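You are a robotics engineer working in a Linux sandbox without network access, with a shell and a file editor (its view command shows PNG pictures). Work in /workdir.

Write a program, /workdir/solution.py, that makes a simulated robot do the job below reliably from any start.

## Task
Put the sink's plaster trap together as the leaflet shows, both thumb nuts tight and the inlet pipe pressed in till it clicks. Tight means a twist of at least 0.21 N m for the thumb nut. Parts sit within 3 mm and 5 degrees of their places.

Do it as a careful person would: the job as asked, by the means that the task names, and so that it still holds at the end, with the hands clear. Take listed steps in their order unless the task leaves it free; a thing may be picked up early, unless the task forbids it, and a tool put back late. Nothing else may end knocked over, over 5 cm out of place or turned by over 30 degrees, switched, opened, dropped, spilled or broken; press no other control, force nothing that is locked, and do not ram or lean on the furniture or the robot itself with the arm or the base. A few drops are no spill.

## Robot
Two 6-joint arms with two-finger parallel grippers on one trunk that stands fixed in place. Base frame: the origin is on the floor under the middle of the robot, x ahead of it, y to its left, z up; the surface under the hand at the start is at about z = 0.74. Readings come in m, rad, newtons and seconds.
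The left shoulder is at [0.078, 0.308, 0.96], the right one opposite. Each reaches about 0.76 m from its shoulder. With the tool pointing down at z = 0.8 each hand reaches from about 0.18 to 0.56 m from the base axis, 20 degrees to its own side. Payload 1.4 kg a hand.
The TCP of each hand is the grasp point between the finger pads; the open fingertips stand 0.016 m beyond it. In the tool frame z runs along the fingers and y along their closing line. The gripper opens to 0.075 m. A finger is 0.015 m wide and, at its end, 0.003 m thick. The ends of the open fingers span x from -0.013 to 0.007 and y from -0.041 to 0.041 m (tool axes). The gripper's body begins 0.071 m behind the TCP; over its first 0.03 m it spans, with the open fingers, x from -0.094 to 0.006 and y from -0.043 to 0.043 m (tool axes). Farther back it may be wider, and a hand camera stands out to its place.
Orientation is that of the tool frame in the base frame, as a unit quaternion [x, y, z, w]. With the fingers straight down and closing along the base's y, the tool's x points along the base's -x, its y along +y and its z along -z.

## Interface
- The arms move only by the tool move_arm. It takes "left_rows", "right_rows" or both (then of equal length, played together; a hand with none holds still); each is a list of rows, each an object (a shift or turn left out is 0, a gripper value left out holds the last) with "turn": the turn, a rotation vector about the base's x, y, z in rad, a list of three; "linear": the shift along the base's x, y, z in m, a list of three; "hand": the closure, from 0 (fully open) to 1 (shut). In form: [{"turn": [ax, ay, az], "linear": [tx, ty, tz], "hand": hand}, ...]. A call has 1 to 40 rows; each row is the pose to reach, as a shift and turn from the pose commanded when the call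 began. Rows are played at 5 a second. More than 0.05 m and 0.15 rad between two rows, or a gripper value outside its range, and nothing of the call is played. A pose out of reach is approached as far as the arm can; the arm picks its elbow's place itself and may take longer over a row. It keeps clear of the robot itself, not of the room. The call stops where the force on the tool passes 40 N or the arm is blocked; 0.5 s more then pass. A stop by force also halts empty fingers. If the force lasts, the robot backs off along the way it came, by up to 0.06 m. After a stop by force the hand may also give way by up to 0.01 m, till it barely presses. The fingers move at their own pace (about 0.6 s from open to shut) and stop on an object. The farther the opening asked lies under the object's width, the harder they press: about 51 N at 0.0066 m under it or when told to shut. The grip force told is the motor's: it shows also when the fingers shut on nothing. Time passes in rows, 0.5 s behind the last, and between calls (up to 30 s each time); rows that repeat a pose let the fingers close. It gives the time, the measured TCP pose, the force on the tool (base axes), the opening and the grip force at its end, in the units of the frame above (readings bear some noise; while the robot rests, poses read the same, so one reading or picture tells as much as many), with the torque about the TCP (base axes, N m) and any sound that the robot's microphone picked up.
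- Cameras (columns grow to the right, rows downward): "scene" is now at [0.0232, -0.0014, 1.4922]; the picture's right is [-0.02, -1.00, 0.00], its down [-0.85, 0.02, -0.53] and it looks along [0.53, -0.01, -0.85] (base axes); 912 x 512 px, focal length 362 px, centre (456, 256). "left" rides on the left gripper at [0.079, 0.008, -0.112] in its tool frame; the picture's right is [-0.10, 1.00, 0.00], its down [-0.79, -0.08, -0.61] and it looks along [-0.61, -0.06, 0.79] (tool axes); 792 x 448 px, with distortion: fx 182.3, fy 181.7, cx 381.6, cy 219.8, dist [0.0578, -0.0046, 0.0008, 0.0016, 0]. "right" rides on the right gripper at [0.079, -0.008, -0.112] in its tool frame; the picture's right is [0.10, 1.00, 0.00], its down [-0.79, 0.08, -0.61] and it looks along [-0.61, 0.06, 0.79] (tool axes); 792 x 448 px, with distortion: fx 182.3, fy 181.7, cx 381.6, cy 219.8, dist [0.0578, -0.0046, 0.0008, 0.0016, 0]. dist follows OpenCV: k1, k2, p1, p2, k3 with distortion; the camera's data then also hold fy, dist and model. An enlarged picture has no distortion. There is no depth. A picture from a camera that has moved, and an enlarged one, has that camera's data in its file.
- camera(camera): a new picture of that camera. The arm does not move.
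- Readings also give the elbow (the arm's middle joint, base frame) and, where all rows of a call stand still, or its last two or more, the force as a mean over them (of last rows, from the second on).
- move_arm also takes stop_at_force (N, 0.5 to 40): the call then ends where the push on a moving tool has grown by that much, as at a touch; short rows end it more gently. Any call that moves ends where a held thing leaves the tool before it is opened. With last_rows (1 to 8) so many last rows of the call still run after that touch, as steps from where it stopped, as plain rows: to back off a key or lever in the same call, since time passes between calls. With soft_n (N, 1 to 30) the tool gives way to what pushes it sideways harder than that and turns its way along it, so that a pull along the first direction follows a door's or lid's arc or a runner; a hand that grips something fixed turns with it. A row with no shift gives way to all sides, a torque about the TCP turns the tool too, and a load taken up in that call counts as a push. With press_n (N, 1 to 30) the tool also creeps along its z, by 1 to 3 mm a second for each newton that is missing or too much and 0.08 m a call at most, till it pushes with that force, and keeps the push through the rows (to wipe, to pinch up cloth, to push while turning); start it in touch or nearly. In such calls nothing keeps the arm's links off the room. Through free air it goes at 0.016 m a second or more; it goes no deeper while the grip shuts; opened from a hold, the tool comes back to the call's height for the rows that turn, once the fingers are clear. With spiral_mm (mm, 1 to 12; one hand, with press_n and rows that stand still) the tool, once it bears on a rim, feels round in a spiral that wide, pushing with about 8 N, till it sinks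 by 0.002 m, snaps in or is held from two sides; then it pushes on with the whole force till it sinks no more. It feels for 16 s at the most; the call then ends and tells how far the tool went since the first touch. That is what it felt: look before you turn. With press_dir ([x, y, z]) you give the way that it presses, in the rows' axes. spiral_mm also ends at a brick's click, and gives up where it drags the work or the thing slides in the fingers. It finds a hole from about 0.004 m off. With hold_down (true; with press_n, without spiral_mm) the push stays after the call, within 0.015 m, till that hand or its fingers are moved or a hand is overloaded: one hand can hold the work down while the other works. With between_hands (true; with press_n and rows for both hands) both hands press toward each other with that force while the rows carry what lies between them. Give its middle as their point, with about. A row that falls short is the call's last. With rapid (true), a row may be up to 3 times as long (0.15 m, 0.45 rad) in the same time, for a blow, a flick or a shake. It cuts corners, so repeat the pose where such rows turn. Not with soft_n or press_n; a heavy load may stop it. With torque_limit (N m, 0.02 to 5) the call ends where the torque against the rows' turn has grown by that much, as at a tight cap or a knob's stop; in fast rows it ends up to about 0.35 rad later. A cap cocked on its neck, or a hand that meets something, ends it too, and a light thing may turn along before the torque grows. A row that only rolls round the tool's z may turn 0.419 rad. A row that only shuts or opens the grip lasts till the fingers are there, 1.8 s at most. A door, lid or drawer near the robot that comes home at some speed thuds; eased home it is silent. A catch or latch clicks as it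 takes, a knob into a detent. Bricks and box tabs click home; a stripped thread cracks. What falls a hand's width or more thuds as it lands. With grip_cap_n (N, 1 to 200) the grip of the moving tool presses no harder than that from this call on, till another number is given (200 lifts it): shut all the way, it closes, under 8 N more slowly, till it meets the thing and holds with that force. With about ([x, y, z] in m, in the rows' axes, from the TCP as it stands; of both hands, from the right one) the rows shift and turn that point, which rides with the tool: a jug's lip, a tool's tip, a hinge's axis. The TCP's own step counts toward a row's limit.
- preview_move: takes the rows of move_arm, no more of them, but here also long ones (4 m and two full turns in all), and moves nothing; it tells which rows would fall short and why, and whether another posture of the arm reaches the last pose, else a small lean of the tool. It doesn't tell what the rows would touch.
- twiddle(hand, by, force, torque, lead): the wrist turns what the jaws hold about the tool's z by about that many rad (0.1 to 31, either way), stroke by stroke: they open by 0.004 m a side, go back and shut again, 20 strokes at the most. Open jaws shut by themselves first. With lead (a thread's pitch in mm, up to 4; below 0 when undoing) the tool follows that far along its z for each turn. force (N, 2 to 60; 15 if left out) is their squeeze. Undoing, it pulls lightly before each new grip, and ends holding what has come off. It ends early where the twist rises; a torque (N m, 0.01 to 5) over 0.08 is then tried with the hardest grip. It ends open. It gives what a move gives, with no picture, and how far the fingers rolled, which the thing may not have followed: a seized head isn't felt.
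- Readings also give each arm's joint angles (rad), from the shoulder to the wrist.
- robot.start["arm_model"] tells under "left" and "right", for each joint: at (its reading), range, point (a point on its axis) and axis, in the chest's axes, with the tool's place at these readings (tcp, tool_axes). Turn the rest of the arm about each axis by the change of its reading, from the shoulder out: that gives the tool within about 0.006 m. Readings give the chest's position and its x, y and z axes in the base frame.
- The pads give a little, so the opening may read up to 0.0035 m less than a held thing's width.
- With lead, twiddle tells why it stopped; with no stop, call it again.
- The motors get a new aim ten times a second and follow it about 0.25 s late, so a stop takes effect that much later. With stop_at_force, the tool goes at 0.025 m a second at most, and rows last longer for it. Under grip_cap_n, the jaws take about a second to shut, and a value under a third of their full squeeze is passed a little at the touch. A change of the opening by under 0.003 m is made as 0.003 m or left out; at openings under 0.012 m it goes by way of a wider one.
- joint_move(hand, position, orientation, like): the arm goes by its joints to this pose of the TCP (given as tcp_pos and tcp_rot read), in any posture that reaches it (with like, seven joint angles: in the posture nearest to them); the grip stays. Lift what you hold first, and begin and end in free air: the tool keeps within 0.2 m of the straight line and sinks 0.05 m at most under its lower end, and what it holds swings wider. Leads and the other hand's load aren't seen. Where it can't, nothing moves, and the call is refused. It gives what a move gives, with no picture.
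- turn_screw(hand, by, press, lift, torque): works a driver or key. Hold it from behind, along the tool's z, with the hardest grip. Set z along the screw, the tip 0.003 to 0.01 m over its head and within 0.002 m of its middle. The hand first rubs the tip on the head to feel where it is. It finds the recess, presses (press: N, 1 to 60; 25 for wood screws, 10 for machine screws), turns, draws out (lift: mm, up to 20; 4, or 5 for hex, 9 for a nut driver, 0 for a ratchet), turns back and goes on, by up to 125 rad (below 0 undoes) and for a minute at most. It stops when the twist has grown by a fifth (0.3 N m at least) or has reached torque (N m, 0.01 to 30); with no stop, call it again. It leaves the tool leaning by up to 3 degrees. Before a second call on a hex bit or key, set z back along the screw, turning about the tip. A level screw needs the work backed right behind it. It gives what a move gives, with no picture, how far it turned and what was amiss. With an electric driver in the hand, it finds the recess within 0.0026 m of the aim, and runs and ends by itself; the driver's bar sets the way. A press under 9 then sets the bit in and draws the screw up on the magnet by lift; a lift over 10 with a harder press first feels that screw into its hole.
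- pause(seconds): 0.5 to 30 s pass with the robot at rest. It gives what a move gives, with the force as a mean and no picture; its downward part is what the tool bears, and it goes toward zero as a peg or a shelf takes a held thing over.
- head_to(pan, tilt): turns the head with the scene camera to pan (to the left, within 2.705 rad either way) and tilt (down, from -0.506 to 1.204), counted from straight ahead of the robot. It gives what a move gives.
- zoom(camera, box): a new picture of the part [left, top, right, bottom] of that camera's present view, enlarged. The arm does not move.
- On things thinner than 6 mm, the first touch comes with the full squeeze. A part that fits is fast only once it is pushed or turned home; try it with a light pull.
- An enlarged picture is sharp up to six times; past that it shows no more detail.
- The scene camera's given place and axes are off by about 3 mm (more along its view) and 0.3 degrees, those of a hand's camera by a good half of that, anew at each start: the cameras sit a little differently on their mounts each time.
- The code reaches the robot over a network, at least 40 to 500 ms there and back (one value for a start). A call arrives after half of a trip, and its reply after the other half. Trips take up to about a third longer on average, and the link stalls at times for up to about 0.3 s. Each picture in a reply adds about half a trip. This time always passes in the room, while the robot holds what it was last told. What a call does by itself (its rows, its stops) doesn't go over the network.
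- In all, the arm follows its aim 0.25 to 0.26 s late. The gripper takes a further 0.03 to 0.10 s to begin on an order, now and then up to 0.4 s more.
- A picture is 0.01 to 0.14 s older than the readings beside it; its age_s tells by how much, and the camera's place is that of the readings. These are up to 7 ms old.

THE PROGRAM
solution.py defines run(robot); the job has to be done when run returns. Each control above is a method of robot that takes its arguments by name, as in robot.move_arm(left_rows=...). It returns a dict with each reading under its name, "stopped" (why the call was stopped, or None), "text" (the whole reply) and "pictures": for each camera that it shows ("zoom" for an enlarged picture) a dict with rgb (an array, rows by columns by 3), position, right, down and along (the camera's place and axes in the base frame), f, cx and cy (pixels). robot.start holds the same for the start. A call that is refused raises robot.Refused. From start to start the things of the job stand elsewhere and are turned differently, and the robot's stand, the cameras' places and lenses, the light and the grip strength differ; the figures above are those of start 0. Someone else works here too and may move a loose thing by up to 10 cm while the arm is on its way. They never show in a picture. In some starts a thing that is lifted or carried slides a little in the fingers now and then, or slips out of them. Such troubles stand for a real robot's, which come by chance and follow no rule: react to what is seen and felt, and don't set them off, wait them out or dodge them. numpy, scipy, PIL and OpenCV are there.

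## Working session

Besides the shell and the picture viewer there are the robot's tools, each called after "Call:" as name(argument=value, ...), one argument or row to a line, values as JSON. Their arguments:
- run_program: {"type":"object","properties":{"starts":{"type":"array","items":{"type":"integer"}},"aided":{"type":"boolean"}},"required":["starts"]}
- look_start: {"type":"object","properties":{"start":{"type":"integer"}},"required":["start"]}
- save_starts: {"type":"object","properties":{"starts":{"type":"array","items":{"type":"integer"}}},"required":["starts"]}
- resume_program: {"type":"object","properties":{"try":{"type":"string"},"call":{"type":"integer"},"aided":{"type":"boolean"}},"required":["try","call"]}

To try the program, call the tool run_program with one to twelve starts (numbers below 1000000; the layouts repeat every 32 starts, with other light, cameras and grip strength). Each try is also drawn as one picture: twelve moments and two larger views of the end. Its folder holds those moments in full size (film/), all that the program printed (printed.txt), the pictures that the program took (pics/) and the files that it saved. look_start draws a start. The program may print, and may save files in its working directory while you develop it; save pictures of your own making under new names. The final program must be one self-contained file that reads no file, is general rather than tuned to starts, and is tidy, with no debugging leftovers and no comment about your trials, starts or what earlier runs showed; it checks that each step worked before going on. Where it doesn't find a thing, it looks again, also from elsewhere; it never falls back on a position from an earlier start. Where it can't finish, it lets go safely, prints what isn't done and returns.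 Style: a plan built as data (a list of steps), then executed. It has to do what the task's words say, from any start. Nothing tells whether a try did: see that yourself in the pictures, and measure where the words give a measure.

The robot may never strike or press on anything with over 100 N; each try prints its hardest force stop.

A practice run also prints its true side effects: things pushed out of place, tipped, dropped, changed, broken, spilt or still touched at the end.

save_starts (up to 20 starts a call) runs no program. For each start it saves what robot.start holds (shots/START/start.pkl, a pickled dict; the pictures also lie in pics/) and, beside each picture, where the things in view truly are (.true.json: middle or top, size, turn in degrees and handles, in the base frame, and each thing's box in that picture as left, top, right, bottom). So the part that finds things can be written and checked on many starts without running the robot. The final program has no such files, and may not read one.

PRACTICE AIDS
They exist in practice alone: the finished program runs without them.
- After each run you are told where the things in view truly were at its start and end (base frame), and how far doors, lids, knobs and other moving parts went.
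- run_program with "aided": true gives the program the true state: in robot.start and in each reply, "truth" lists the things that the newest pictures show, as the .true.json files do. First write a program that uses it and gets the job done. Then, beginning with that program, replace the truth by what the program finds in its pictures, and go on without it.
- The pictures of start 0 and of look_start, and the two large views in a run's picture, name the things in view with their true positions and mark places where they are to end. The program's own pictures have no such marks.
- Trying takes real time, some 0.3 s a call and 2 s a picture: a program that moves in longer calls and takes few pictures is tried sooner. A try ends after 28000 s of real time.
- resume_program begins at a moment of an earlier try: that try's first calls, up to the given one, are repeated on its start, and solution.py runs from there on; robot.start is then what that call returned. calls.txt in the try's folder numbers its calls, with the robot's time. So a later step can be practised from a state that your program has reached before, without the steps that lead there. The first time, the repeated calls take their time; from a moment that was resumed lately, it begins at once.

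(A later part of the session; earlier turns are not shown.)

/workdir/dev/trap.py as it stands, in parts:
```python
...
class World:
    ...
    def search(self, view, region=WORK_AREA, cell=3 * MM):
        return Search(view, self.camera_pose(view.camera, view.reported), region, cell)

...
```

```bash
cd /workdir; cat dev/hooks.py dev/head.py dev/build.py dev/tplan.py dev/tstock.py dev/fake.py dev/lg.py dev/ov.sh dev/tru.py; cat solution.py
```

```text
"""Development logging and overlays, patched onto trap.py."""
import sys,time,pickle,os,numpy as np,cv2,trap
from trap import *
from PIL import Image
np.set_printoptions(precision=1,suppress=True,linewidth=170)
KEEP={'dir':None,'depth':0}
def short(T): return '(%.1f %.1f %.1f y%.1f t%.1f)'%(*(T[:3,3]*1000),yaw_of(T)/DEG,tilt_of(T)/DEG)
def say(*a): print('  '*KEEP['depth']+' '.join(map(str,a)))
def overlay(view,items,path):
    im=np.clip(view.rgb,0,255).astype(np.uint8).copy()
    for pixels,col in items:
        for u in pixels:
            if abs(u).max()<3000: cv2.circle(im,(int(u[0]*16),int(u[1]*16)),14,col,-1,cv2.LINE_AA,4)
    Image.fromarray(im).save(path,quality=88)
def show(h,tank):
    if h is None: return 'NONE'
    t=h.part.pose()@h.grasp.take;g=(h.goal if h.step is None else tank.pose()@h.goal);gt=g@h.grasp.hold
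    return '%s %s take%s q%s spare %.0f -> %s %s q%s spare %.0f'%(h.arm.side,h.part.name+(' skew %d'%h.grasp.skew if h.grasp.skew else ''),short(t@spin(Y,np.pi)),h.arm.reach(t)[0]/DEG//1,h.arm.reach(t)[1]*1000,'seat' if h.step else 'spot',short(g),h.arm.reach(gt)[0]/DEG//1,h.arm.reach(gt)[1]*1000)
def wrap(cls,name,before=None,after=None):
    if not hasattr(cls,name): return
    f=getattr(cls,name)
    def g(self,*a,**k):
        if before: say(before(self,*a,**k));KEEP['depth']+=1
        try: r=f(self,*a,**k)
        except Trouble as e:
            if not getattr(e,'told',0): say('TROUBLE',name,e);e.told=1
            raise
        finally: KEEP['depth']-=bool(before)
        if after:
            m=after(self,r,*a,**k)
            if m: say(m)
        return r
    setattr(cls,name,g)
def armstate(a,r,what):
    n=getattr(a.world.robot,'n',0);s='%s #%d %s at %s err %s'%(what,n,a.side[0],a.pose()[:3,3]*1000,(a.pose()-a.target())[:3,3]*1000)
    if r: s+=' F %s w %.1f'%(np.array(r[a.side+'_wrist_force']),a.opening*1000)+(' STOP '+r['stopped'] if r['stopped'] else '')
    if r and r.get('heard'): s+=' sound '+str(r['heard'])
    w=a.world
    if a.held and a.held is not w.tank and w.tank.local is not None and a.held.local is not None:
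        T=inv(w.tank.pose())@a.held.pose()
        if np.abs(T[:2,3]).max()<.1: s+=' in tank '+short(T)
    return s
def install(save=None):
    KEEP['dir']=save
    fit0=World.fit;pic0=World.picture
    def picture(self,*a,**k):
        v=pic0(self,*a,**k);v.n=getattr(self.robot,'n',0);v.items=[];return v
    def fit(self,view,part):
        pred=self.prediction(view,part)[0]();f=fit0(self,view,part)
        if f is None: say('. #%d %s %s: none'%(getattr(view,'n',0),view.camera,part.name));return f
        if KEEP['dir'] and hasattr(view,'n'):
            solids=[c.cell_contents for c in self.hider(view,[part]).__closure__][0]
            names={id(p.shape):p.name for p in self.parts}
            pickle.dump(dict(n=view.n,part=part.name,camera=view.camera,pred=pred,C=f.C,support=f.support,cov=1.5*self.belief.uncertainty(*self.prediction(view,part))+np.diag(spread(.3,.15)**2),cam=self.camera_pose(view.camera,view.reported),solids=[(names.get(id(sh)) or (sh.boxes,sh.tubes),T) for sh,T in solids]),open(KEEP['dir']+'/fits.pkl','ab'))
        m=part.shape.middle;d=(apply(f.C,m)-apply(pred,m))@self.camera_pose(view.camera,view.reported)[:3,:3].T
        say('. #%d %s %s: sup %.2f shown %.2f d %s r %.1f'%(getattr(view,'n',0),view.camera,part.name,f.support,f.shown,d*1000,part.shape.turn_between(pred,f.C)/DEG))
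        if KEEP['dir'] and hasattr(view,'items'):
            view.items=[i for i in view.items if i[2] is not part]+[(edge_model(view,part.shape,f.C,self.hider(view,[part]))[0],(255,0,255) if f.support>SEEN else (255,0,0),part)]
            overlay(view,[i[:2] for i in view.items],'%s/o%04d.jpg'%(KEEP['dir'],view.n))
        return f
    World.fit=fit;World.picture=picture
    for name in('go','slide','shake','grip','bear'): wrap(Arm,name,after=lambda s,r,*a,name=name,**k:armstate(s,r,name))
    if not hasattr(trap,'Fitter'): return
    for name in('take','lift','seat','set_down','drag','release','survey','enter','lower','stroke','screw','press','withdraw','hunt','seated'): wrap(Fitter,name,before=lambda s,*a,name=name,**k:name.upper())
    wrap(Fitter,'make',before=lambda s,h:'HOP '+show(h,s.tank))
    wrap(Arm,'roll_torque',after=lambda s,r,reply:'> %.0f:%.2f'%(s.roll(),r))
    wrap(Fitter,'seated',after=lambda s,r,step:step.part.parent is s.tank and 'off %s %s %s'%(step.part.name,np.array(step.off())/(MM,MM,DEG),r))
    wrap(Fitter,'survey',after=lambda s,r,a:'offsets %s base %s'%(a.offsets()/DEG,a.belief[a.side+' base']/spread(1,1)))
    wrap(World,'take_stock',before=lambda s,*a:'STOCK',after=lambda s,r,*a:'known '+' '.join(p.name+short(p.pose()) for p in s.known())+' clutter %d'%len(s.clutter))
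def checkpoint(f,extra=None):
    r=f.world.robot;f.world.robot=None;pickle.dump((f,extra),open('ck_%d.pkl'%r.n,'wb'));f.world.robot=r;say('CHECKPOINT',r.n)
def restore(run,n,robot):
    f,extra=pickle.load(open('/workdir/runs/%s/ck_%d.pkl'%(run,n),'rb'));f.world.robot=robot;robot.n=n;f.planner=Planner(f.world)
    if not hasattr(f,'unsurveyed'): f.unsurveyed,f.origin=[],None
    class Stub: start=pickle.load(open('/workdir/shots/0/start.pkl','rb'))
    for p,q in zip(f.world.parts,World(Stub).parts): p.shape,p.rests,p.sway=q.shape,(q.rests if len(q.rests) else p.rests),q.sway
    return f,extra
def fits(run,folder=None):
    """The dumped fits of a run, each with its view() and hidden()."""
    import rec
    class Stub: start=pickle.load(open('/workdir/shots/0/start.pkl','rb'))
    shapes={p.name:p.shape for p in World(Stub).parts};L=rec.load('/workdir/runs/'+run)
    first=len(open('/workdir/runs/'+run+'/calls.txt').readlines())-(len(L)-1);out=[];f=open((folder or '/workdir/runs/'+run+'/ov')+'/fits.pkl','rb')
    while True:
        try: d=pickle.load(f)
        except EOFError: return out
        def solid(x):
            if isinstance(x,str): return shapes[x]
            s=Shape();s.boxes,s.tubes=x;return s
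        d['shape']=shapes[d['part']]
        d['view']=lambda d=d:View(d['camera'],list(rec.filled(L[d['n']-first][2])['pictures'].values())[0])
        d['hidden']=lambda points,d=d:np.any([solid(x).hides(apply(T,points),T[:3,3]) for x,T in d['solids']],0)
        out.append(d)
def truth(w,*names):
    r=w.call('camera',camera='scene');T=r.get('truth') or [];T=T if isinstance(T,list) else T.get('things',[])
    tank=[t for t in T if t['name']=='trap tank']
    if not tank: return say('truth: no tank')
    B=on_table(*tank[0]['centre'][:2],tank[0]['yaw']*DEG)@pose((-.0135,0,0))
    say('TRUTH tank',tank[0]['centre'],tank[0]['yaw'],tank[0]['tilt'],'|',' '.join('%s %s y%s t%s'%(t['name'],apply(inv(B),t['centre'])*1000,t['yaw'],t['tilt']) for t in T if any(n in t['name'] for n in names) and np.abs(apply(inv(B),t['centre'])[:2]).max()<.1))
def harness(robot,resume=None,skip=(),checks=True,upto=9):
    """Runs the real job with logging; resume=(run,n) goes on from a checkpoint."""
    import rec,traceback
    out=sys.stdout;sys.stdout=open('log.txt','w',buffering=1);os.mkdir('ov');install('ov');robot=rec.Recorder(robot)
    stock=World.take_stock;box={}
    def take_stock(w):
        if checks and not box.pop('fresh',0): checkpoint(box['f'],box['steps'])
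        stock(w)
    World.take_stock=take_stock
    try:
        if resume:
            f,steps=restore(*resume,robot);box['fresh']=1;new=assembly(f.world)
            if isinstance(steps,list):
                steps=[s for s in new if s.name in [x.name for x in steps]]
            else: steps=[s for s in new if s.part.parent is not f.tank]
        else: f=Fitter(robot);steps=assembly(f.world);f.begin()
        steps[:]=[s for s in steps if s.part.name not in skip];box.update(f=f,steps=steps)
        while steps and steps[0].number<=upto: s=f.complete_one(steps);steps.remove(s);print('DONE',s.name,'#%d'%robot.n,time.strftime('%H:%M:%S'),'cpu %.0f'%time.process_time())
        if not steps: print('FINAL',[f.seated(s) for s in assembly(f.world) if s.part.name not in skip])
    except Exception: traceback.print_exc(limit=-3,file=sys.stdout)
import os;os.environ['OMP_NUM_THREADS']='1'
import sys; sys.path.insert(0,'/workdir/dev')
from trap import *
import rec,hooks,time,traceback
"""build.py [dev]: concatenates src/*.py into /workdir/dev/trap.py; with 'final' also into solution.py"""
import glob,sys
text='\n\n'.join(open(f).read().rstrip('\n')+'\n' for f in sorted(glob.glob('/workdir/src/*.py')))
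open('/workdir/dev/trap.py','w').write(text)
if 'final' in sys.argv: open('/workdir/solution.py','w').write(text)
print(len(text.splitlines()),'lines')
"""tplan.py world...: plans whole jobs offline; name:seed scatters the small parts anew."""
import os;os.environ['OMP_NUM_THREADS']='1'
import sys,time,pickle
from trap import *
import hooks
def brief(h,P):
    t=h.part.pose()@h.grasp.take;g=(h.goal if h.step is None else P.tank.pose()@h.goal);gt=g@h.grasp.hold;tl=lambda T:tilt_of(T@spin(Y,np.pi))/DEG
    sk=h.grasp.skew
    return '%s:%s(%.0f%s s%.0f)>%s(%.0f s%.0f)'%(h.arm.side[0].upper(),h.part.name.split()[0],tl(t),' skew%.0f'%sk if sk>1 else '',h.arm.reach(t)[1]*1000,('seat+%.0f'%((h.goal-h.step.seat)[2,3]*1000)).replace('+0','') if h.step else '%.0f,%.0f,%s'%(*g[:2,3]*1000,'y%.0f'%(yaw_of(g)/DEG) if h.part.name in('tank','lid') else 'ly' if tilt_of(g)>1 else 'up'),tl(gt),h.arm.reach(gt)[1]*1000)
def scatter(w,rng):
    fam2=abs(abs(yaw_of(w.tank.pose()))-np.pi)<.5;parts=[w.basket,*w.nuts,w.pipe]
    for p in parts: p.lose()
    for p in parts:
        while True:
            x,y=(rng.uniform(.24,.45),rng.uniform(-.23,.17)) if fam2 else (rng.uniform(.26,.7 if p in w.nuts else .66),w.tank.pose()[1,3]-rng.uniform(.12,.25))
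            T=on_table(x,y,rng.uniform(0,6.3))@(lying(p.shape,83*DEG) if p is w.pipe else np.eye(4))
            if w.on_top(T[:3,3],.025) and Terrain(*map(surface,w.known())).cost(T[None],surface(p,np.eye(4),True),(1,1,1,1,0))[0]==0: break
        p.put(T,loose(1,1))
def plan(name):
    run,*seed=name.split(':');w=pickle.load(open('/tmp/009_start%s.pkl'%run,'rb'))
    for side in SIDES*(run in('2','11')): w.belief.mean[w.belief.slices[side+' base'].start]=w.weirs[1].pose()[0,3]-.66
    if seed: scatter(w,np.random.default_rng(int(seed[0])))
    f=Fitter.__new__(Fitter);f.world,f.tank=w,w.tank;P=f.planner=Planner(w);steps=assembly(w);out=[];worst=0
    for a in w.arms.values(): a.read_joints=PARK.copy()
    while steps and len(out)<30:
        t=time.time();P.easiest_first(steps);s=steps[0]
        if not s.part.known(): out.append('MISSING '+s.part.name);steps.pop(0);continue
        try: h=P.next_hop(steps)
        except Trouble: out.append('NONE '+s.part.name+hooks.short(s.part.pose()));steps.pop(0);continue
        worst=max(worst,time.time()-t);out.append(brief(h,P))
        if h.step: h.part.put(w.tank.pose()@s.seat,spread(1,1),w.tank);steps.pop(0)
        else: h.part.put(h.goal,loose(1,1))
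    return '== %s (%d hops, %.0fs) '%(name,len(out),worst)+' '.join(out if '-v' in sys.argv else [o for o in out if o[:2] not in('L:','R:')])
if __name__=='__main__':
    from multiprocessing import Pool
    for l in Pool(2).imap(plan,[a for a in sys.argv[1:] if a[0]!='-']): print(l,flush=True)
import os;os.environ['OMP_NUM_THREADS']='1'
import sys,time,pickle,io,contextlib
from trap import *
import trap;trap.FOUND=.3
import hooks,fake
from PIL import Image
hooks.install()
for run in sys.argv[1:]:
    f=fake.Fake('/workdir/runs/'+run);F=Fitter(f);w=F.world;Arm.go=lambda *a,**k:None;t=time.time();buf=io.StringIO()
    with contextlib.redirect_stdout(buf):
        F.begin();w.take_stock()
    open('/tmp/'+run+'.txt','w').write(buf.getvalue())
    print(run,'%.0fs'%(time.time()-t),'missing',[p.name for p in w.parts if p.local is None],'table',w.table[1].ravel()*1000,'clutter',len(w.clutter),'leaflet',w.leaflet.local is not None and hooks.short(w.leaflet.pose()))
    v=w.overview();C=inv(w.camera_pose('scene',v.reported));fr,(lo,hi)=w.table
    ring=np.vstack([np.linspace(a,b,80) for a,b in(([*lo,0],[lo[0],hi[1],0]),([*lo,0],[hi[0],lo[1],0]),([*hi,0],[lo[0],hi[1],0]),([*hi,0],[hi[0],lo[1],0]))])
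    hooks.overlay(v,[(v.outline(p.shape,C@p.pose(),.006)[1],(255,0,255)) for p in w.known()]+[(v.pixels(C@fr,ring),(0,255,0)),(v.pixels(C,w.clutter),(0,0,255))],'/tmp/'+run+'.jpg')
    w.robot=None;pickle.dump(w,open('/tmp/'+run+'.pkl','wb'))
"""A stand-in robot that serves crops of one logged overview, for testing the finding offline."""
import numpy as np,cv2,rec
class Fake:
    Refused=RuntimeError
    def __init__(s,run):
        L=rec.load(run);s.n=0
        pics=[(n,rec.filled(r)) for n,k,r in L[1:] if r.get('pictures')]
        s.wide=[r for n,r in pics if n=='camera'][0];s.over=[r for n,r in pics if n=='zoom'][0];s.truth=s.over.get('truth')
        first=[i for i,(n,k,r) in enumerate(L) if n=='zoom'][0];s.start=dict([r for n,k,r in L[:first] if 't' in r][-1]);s.start['pictures']={c:dict(p,rgb=np.zeros((512,912,3) if c=='scene' else (448,792,3),np.uint8)) for c,p in L[0][2]['pictures'].items()}
    def head_to(s,**k): return s.start
    def pause(s,**k): return s.start
    def camera(s,camera): s.n+=1;return s.wide
    def zoom(s,camera,box):
        s.n+=1;w=s.wide['pictures']['scene'];o=s.over['pictures']['zoom'];k=912/(box[2]-box[0])
        p=dict(w,f=w['f']*k,cx=(w['cx']-box[0])*k,cy=(w['cy']-box[1])*k)
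        def warp(q,mode):
            a=p['f']/q['f'];M=np.array([[a,0,p['cx']-.5-a*(q['cx']-.5)],[0,a,p['cy']-.5-a*(q['cy']-.5)]])
            return cv2.warpAffine(q['rgb'],M,(912,512),flags=cv2.INTER_CUBIC),cv2.warpAffine(np.ones((512,912),np.float32),M,(912,512))
        a,_=warp(w,0);b,m=warp(o,0);p['rgb']=np.where(m[...,None]>.99,b,a)
        return {'pictures':{'zoom':p}}
"""lg.py run [from-call [to-call]] [-v]: the log, without the routine lines"""
import sys,re,glob
args=[a for a in sys.argv[1:] if a[0]!='-'];verbose='-v' in sys.argv;brief='-b' in sys.argv
for path in sorted(glob.glob('/workdir/runs/'+args[0]+'*/log.txt')):
    print('==',path.split('/')[-2]);n=0;lo=int(args[1]) if len(args)>1 else 0;hi=int(args[2]) if len(args)>2 else 1e9;sect=''
    for l in open(path):
        l=l.rstrip();m=re.search(r'#(\d+)|CHECKPOINT (\d+)',l);s=l.strip()
        if m: n=int(m.group(1) or m.group(2))
        if not lo<=n<=hi: continue
        if re.fullmatch('[A-Z_]+',s): sect=s
        if not verbose:
            if s.startswith(('known','offsets')) or re.fullmatch('[A-Z_]+',s): continue
            if s.startswith('. #'):
                m=re.search(r'sup (\S+) shown (\S+) d \[(.*)\] r (\S+)',s)
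                if not m or brief or (float(m.group(1))>.35 and max(abs(float(x)) for x in m.group(3).split())<5): continue
            elif s.startswith(('go','slide','grip','shake','bear')) and 'STOP' not in s and 'ound' not in s and (brief or sect not in('SEAT','ENTER','SCREW','PRESS','TIGHTEN','START_THREAD')): continue
            if s.startswith('HOP'): s=re.sub(r' q\[[^\]]*\]','',s)
            if s.startswith('> '): print(s[2:],end=' ');continue
            if s.startswith('CHECK'): print('ck',n,end='  ');continue
        print(re.sub(r' +',' ',s if not verbose else l).replace('[ ','[')[:200 if not s.startswith('known') else 600])
#!/bin/bash
# ov.sh run: troubles per start
for d in /workdir/runs/$1*; do echo -n "${d##*/}: hops $(grep -c '^HOP' $d/log.txt) done $(grep -c ^DONE $d/log.txt) "; awk '{if(match($0,/#[0-9]+/)) n=substr($0,RSTART,RLENGTH)} /^Trying again/{sub(/Trying again: (the )?/,""); if($0!=p) printf "| %s %s ",n,$0; p=$0} /^HOP/{p=""} /Error|Refused/{print} /^FINAL/&&/False/{print}' $d/log.txt; echo; done
"""tru.py run from to name...: true poses at each picture"""
import sys,rec,numpy as np
run=sys.argv[1];lo,hi=int(sys.argv[2]),int(sys.argv[3]);names=sys.argv[4:]
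L=rec.load('/workdir/runs/'+run);first=len(open('/workdir/runs/'+run+'/calls.txt').readlines())-(len(L)-1);last={}
for k,(n,kw,r) in enumerate(L):
    if not lo<=k+first<=hi or not r.get('truth'): continue
    T=r['truth'];T=T if isinstance(T,list) else T.get('things',[])
    out=[]
    for t in T:
        if any(x in t['name'] for x in names):
            s='%s (%s) y%s t%s'%(t['name'],' '.join('%.0f'%(1000*c) for c in t.get('centre',t.get('top'))),t.get('yaw'),t.get('tilt'))
            key=t['name']+str([u for u in T if u['name']==t['name']].index(t))
            if last.get(key)!=s: out.append(s)
            last[key]=s
    if out: print('#%d'%(k+first),' | '.join(out))
import os;os.environ['OMP_NUM_THREADS']='1'
import sys; sys.path.insert(0,'/workdir/dev')
from trap import *
import rec,hooks,time,traceback
def run(robot): hooks.harness(robot)
```

```bash
cd /workdir/dev; grep -h "^ *off " ../runs/034_*/log.txt ../runs/033_*/log.txt | awk '{$1="";print}' | sed 's/\[ */[/' | sort | awk '{printf "%s; ", $0} END{print ""}' | cut -c1-7000
```

```text
 basket [0.1 -0. 0.3] True;  basket [0.6 -0.2 0.6] True;  basket [0.6 -0.2 0.6] True;  basket [0.6 0. 0.6] True;  basket [0.6 0.1 0.2] True;  basket [0.6 0.5 0.5] True;  basket [0.6 0.5 0.6] True;  basket [0.6 0.6 0.8] True;  basket [0.7 -0.1 0.3] True;  basket [0.7 -0.1 0.3] True;  basket [0.8 0. 0.3] True;  basket [0.8 0.2 0.3] True;  basket [0.8 0.3 0.9] True;  basket [0.9 0.6 0.7] True;  basket [1. 0.5 0.7] True;  basket [1.1 -0. 0.6] True;  basket [1.1 -0.1 0.1] True;  basket [1.1 -0.1 0.1] True;  basket [1.1 -0.1 0.6] True;  basket [2.1 -0.4 0.7] True;  basket [2.3 -0.6 0.6] True;  blue weir [0.2 -1.7 0.2] True;  blue weir [0.3 -0.7 0.4] True;  blue weir [0.3 -0.7 0.5] True;  blue weir [0.3 -1.6 0.1] True;  blue weir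 [0.4 -1.5 0.3] True;  blue weir [0.5 -0.1 0.2] True;  blue weir [0.5 -0.8 0.2] True;  blue weir [0.5 -1. 0.6] True;  blue weir [0.5 -1.4 0.4] True;  blue weir [0.5 -1.5 0.3] True;  blue weir [0.5 -1.6 0.3] True;  blue weir [0.5 -1.7 0.2] True;  blue weir [0.6 -1.2 0.6] True;  blue weir [0.7 -0.8 0.7] True;  blue weir [0.8 -1.2 0.4] True;  blue weir [0.8 -1.9 0.2] True;  blue weir [1. -0.4 0.5] True;  blue weir [1. -1.2 0.5] True;  blue weir [1. -1.7 0.6] True;  blue weir [1. -2.2 0.2] True;  blue weir [1.1 -0.8 0.3] True;  blue weir [1.8 -14.3 4.2] True;  blue weir [1.8 -14.3 4.3] True;  blue weir [2.1 -22.6 2.1] True;  blue weir [2.1 -23. 2.1] True;  first nut [0. 0.4 0.5] True;  first nut [0.1 0.3 0.5] True;  first nut [0.1 0.8 0.3] True;  first nut [0.2 -0.2 0.3] True;  first nut [0.2 1.6 0.6] True;  first nut [0.2 1.7 0.4] True;  first nut [0.3 0.3 0.5] True;  first nut [0.3 0.5 1. ] True;  first nut [0.3 0.6 0.5] True;  first nut [0.4 0.2 0.3] True;  first nut [0.4 1.2 0.4] True;  first nut [0.4 1.7 0.3] True;  first nut [0.5 0.9 0.3] True;  first nut [0.5 1.2 0.4] True;  first nut [0.5 1.9 0.2] True;  first nut [0.5 2. 0.7] True;  first nut [0.6 1.6 0.5] True;  first nut [0.7 -0.1 1. ] True;  first nut [0.7 1.5 0.5] True;  first nut [1. 0.7 0.2] True;  first nut [1.1 0.9 0.2] True;  green weir [0. -1.9 0.9] True;  green weir [0.1 -0.3 0.9] True;  green weir [0.1 -1.9 0.9] True;  green weir [0.4 -0.8 0.7] True;  green weir [0.4 -16.3 9.4] False;  green weir [0.5 -1.6 0.7] True;  green weir [0.7 -0.6 0.6] True;  green weir [0.8 0. 0.7] True;  green weir [0.8 0.2 1. ] True;  green weir [0.8 0.5 1. ] True;  green weir [0.9 1.8 0.7] True;  green weir [0.9 2.7 0.8] True;  green weir [1. 1.6 0.7] True;  green weir [1. 2.9 0.9] False;  green weir [1.2 -5.1 1.2] True;  green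 weir [1.4 0.9 1.1] True;  green weir [1.5 0.3 0.9] True;  green weir [1.5 0.6 1.1] True;  green weir [2. -3.9 0.9] True;  green weir [2. 1.1 1. ] True;  green weir [2.1 -4.5 0.9] True;  green weir [2.1 0.8 1. ] True;  lid [0.2 0.7 0.2] True;  lid [0.4 -0.3 0.2] True;  lid [0.4 0.3 0.1] True;  lid [0.4 0.5 0.2] True;  lid [0.5 0.2 0.3] True;  lid [0.6 0.5 0.5] True;  lid [0.7 0.4 0.2] True;  lid [0.7 0.6 0.3] True;  lid [0.8 1.2 0.2] True;  lid [0.9 0.5 0.5] True;  lid [0.9 0.6 0.2] True;  lid [0.9 1. 0.2] True;  lid [1. 0.5 0.1] True;  lid [1. 1.2 0.3] True;  lid [1.1 0.4 0.2] True;  lid [1.1 0.4 0.3] True;  lid [1.1 0.5 0.2] True;  lid [1.1 0.7 0.4] True;  lid [1.3 0.1 0.1] True;  lid [1.3 0.6 0.5] True;  lid [1.3 0.7 0.3] True;  pipe [0.1 0.2 0.4] True;  pipe [0.2 0.2 0.4] True;  pipe [0.5 -0.3 0.6] True;  pipe [0.5 -0.3 0.6] True;  pipe [0.6 -0.5 0.7] True;  pipe [0.6 -0.7 0.7] True;  pipe [0.6 -1.7 2.2] True;  pipe [0.6 0.1 0.3] True;  pipe [0.7 -1.7 2.3] True;  pipe [0.7 0.1 0.2] True;  pipe [0.9 -2.3 1.4] True;  pipe [1. -2. 1.1] True;  pipe [1. 0.3 0.6] True;  pipe [1. 0.4 0.5] True;  pipe [1.2 -1.1 5.2] False;  pipe [1.2 0.2 0.1] True;  pipe [1.2 0.4 0.2] True;  pipe [1.3 -1.1 0.1] True;  pipe [1.4 -0.8 0.2] True;  second nut [0. 0.5 0.6] True;  second nut [0.2 0.4 0.4] True;  second nut [0.2 0.6 0.4] True;  second nut [0.2 0.8 0.3] True;  second nut [0.2 0.9 0.3] True;  second nut [0.2 0.9 0.7] True;  second nut [0.2 1. 0.6] True;  second nut [0.3 0.4 0.8] True;  second nut [0.3 0.4 0.8] True;  second nut [0.3 0.5 0.5] True;  second nut [0.3 0.9 0.8] True;  second nut [0.3 1. 0.9] True;  second nut [0.3 1.1 0.6] True;  second nut [0.3 1.2 0.7] True;  second nut [0.5 0.6 0.3] True;  second nut [0.5 0.6 0.5] True;  second nut [0.5 1.2 0.4] True;  second nut [0.5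 1.5 0.3] True;  second nut [0.6 0.7 0.6] True;  second nut [0.6 1.2 0.4] True;  second nut [0.7 1.4 1.1] True;  yellow weir [0.2 -0.5 1.1] True;  yellow weir [0.2 -1.3 0.3] True;  yellow weir [0.3 -1.4 1.3] True;  yellow weir [0.3 -1.5 0.4] True;  yellow weir [0.5 -0.8 1.1] True;  yellow weir [0.6 -0.7 1.1] True;  yellow weir [0.6 -0.8 0.2] True;  yellow weir [0.6 -0.8 0.3] True;  yellow weir [0.6 -0.9 0.8] True;  yellow weir [0.6 -1.4 0.2] True;  yellow weir [0.6 -1.5 0.3] True;  yellow weir [0.6 -1.9 0.4] True;  yellow weir [0.6 -2. 0.4] True;  yellow weir [0.7 -1.5 1.3] True;  yellow weir [0.7 -1.6 0.4] True;  yellow weir [0.8 -0.9 1.6] True;  yellow weir [0.9 -0.8 0.7] True;  yellow weir [0.9 -2. 0.5] True;  yellow weir [0.9 1. 0.6] True;  yellow weir [1. 1. 0.6] True;  yellow weir [1.6 -1.3 1.8] True;  yellow weir [1.8 -0.4 0.8] True;  yellow weir [1.9 -0.7 2.3] True;  yellow weir [1.9 -1. 2.3] True;  yellow weir [2.1 -0.5 0.7] True;  yellow weir [2.2 4.8 6. ] False; 
```

```bash
cd /workdir/dev; python3 - <<'EOF'
import re,glob,collections,numpy as np
S=collections.defaultdict(list)
for p in sorted(glob.glob('/workdir/runs/034_*/log.txt')):
    sect=None
    for l in open(p):
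        if l.startswith('SEATED'): sect=1;last={};continue
        if sect and not l.startswith(' '): sect=0
        if sect:
            m=re.search(r'scene (.*): sup (\S+) shown (\S+) d \[(.*)\] r (\S+)',l)
            if m and m.group(1) not in last: last[m.group(1)]=1;S[m.group(1)].append((float(m.group(2)),float(m.group(3))))
for k,v in S.items():
    v=np.array(v);v=v[v[:,1]>.06];print(k,len(v),'sup',np.percentile(v[:,0],[0,5,25,50,100]).round(2),'shown',np.percentile(v[:,1],[0,50,100]).round(2))
EOF
```

```text
tank 135 sup [0.29 0.5  0.56 0.61 0.75] shown [0.2  0.33 1.  ]
yellow weir 13 sup [0.07 0.46 0.78 0.8  0.85] shown [0.38 0.41 0.77]
blue weir 12 sup [0.39 0.53 0.72 0.74 0.81] shown [0.4  0.43 0.55]
green weir 10 sup [0.29 0.31 0.38 0.57 0.74] shown [0.39 0.42 0.57]
basket 9 sup [0.65 0.66 0.67 0.7  0.75] shown [0.81 0.83 0.87]
lid 91 sup [0.06 0.51 0.55 0.57 0.65] shown [0.77 0.8  1.  ]
first nut 16 sup [0.56 0.57 0.59 0.6  0.73] shown [1. 1. 1.]
second nut 16 sup [0.59 0.59 0.62 0.64 0.69] shown [1. 1. 1.]
pipe 15 sup [0.29 0.32 0.35 0.38 0.51] shown [0.83 0.84 0.85]
```

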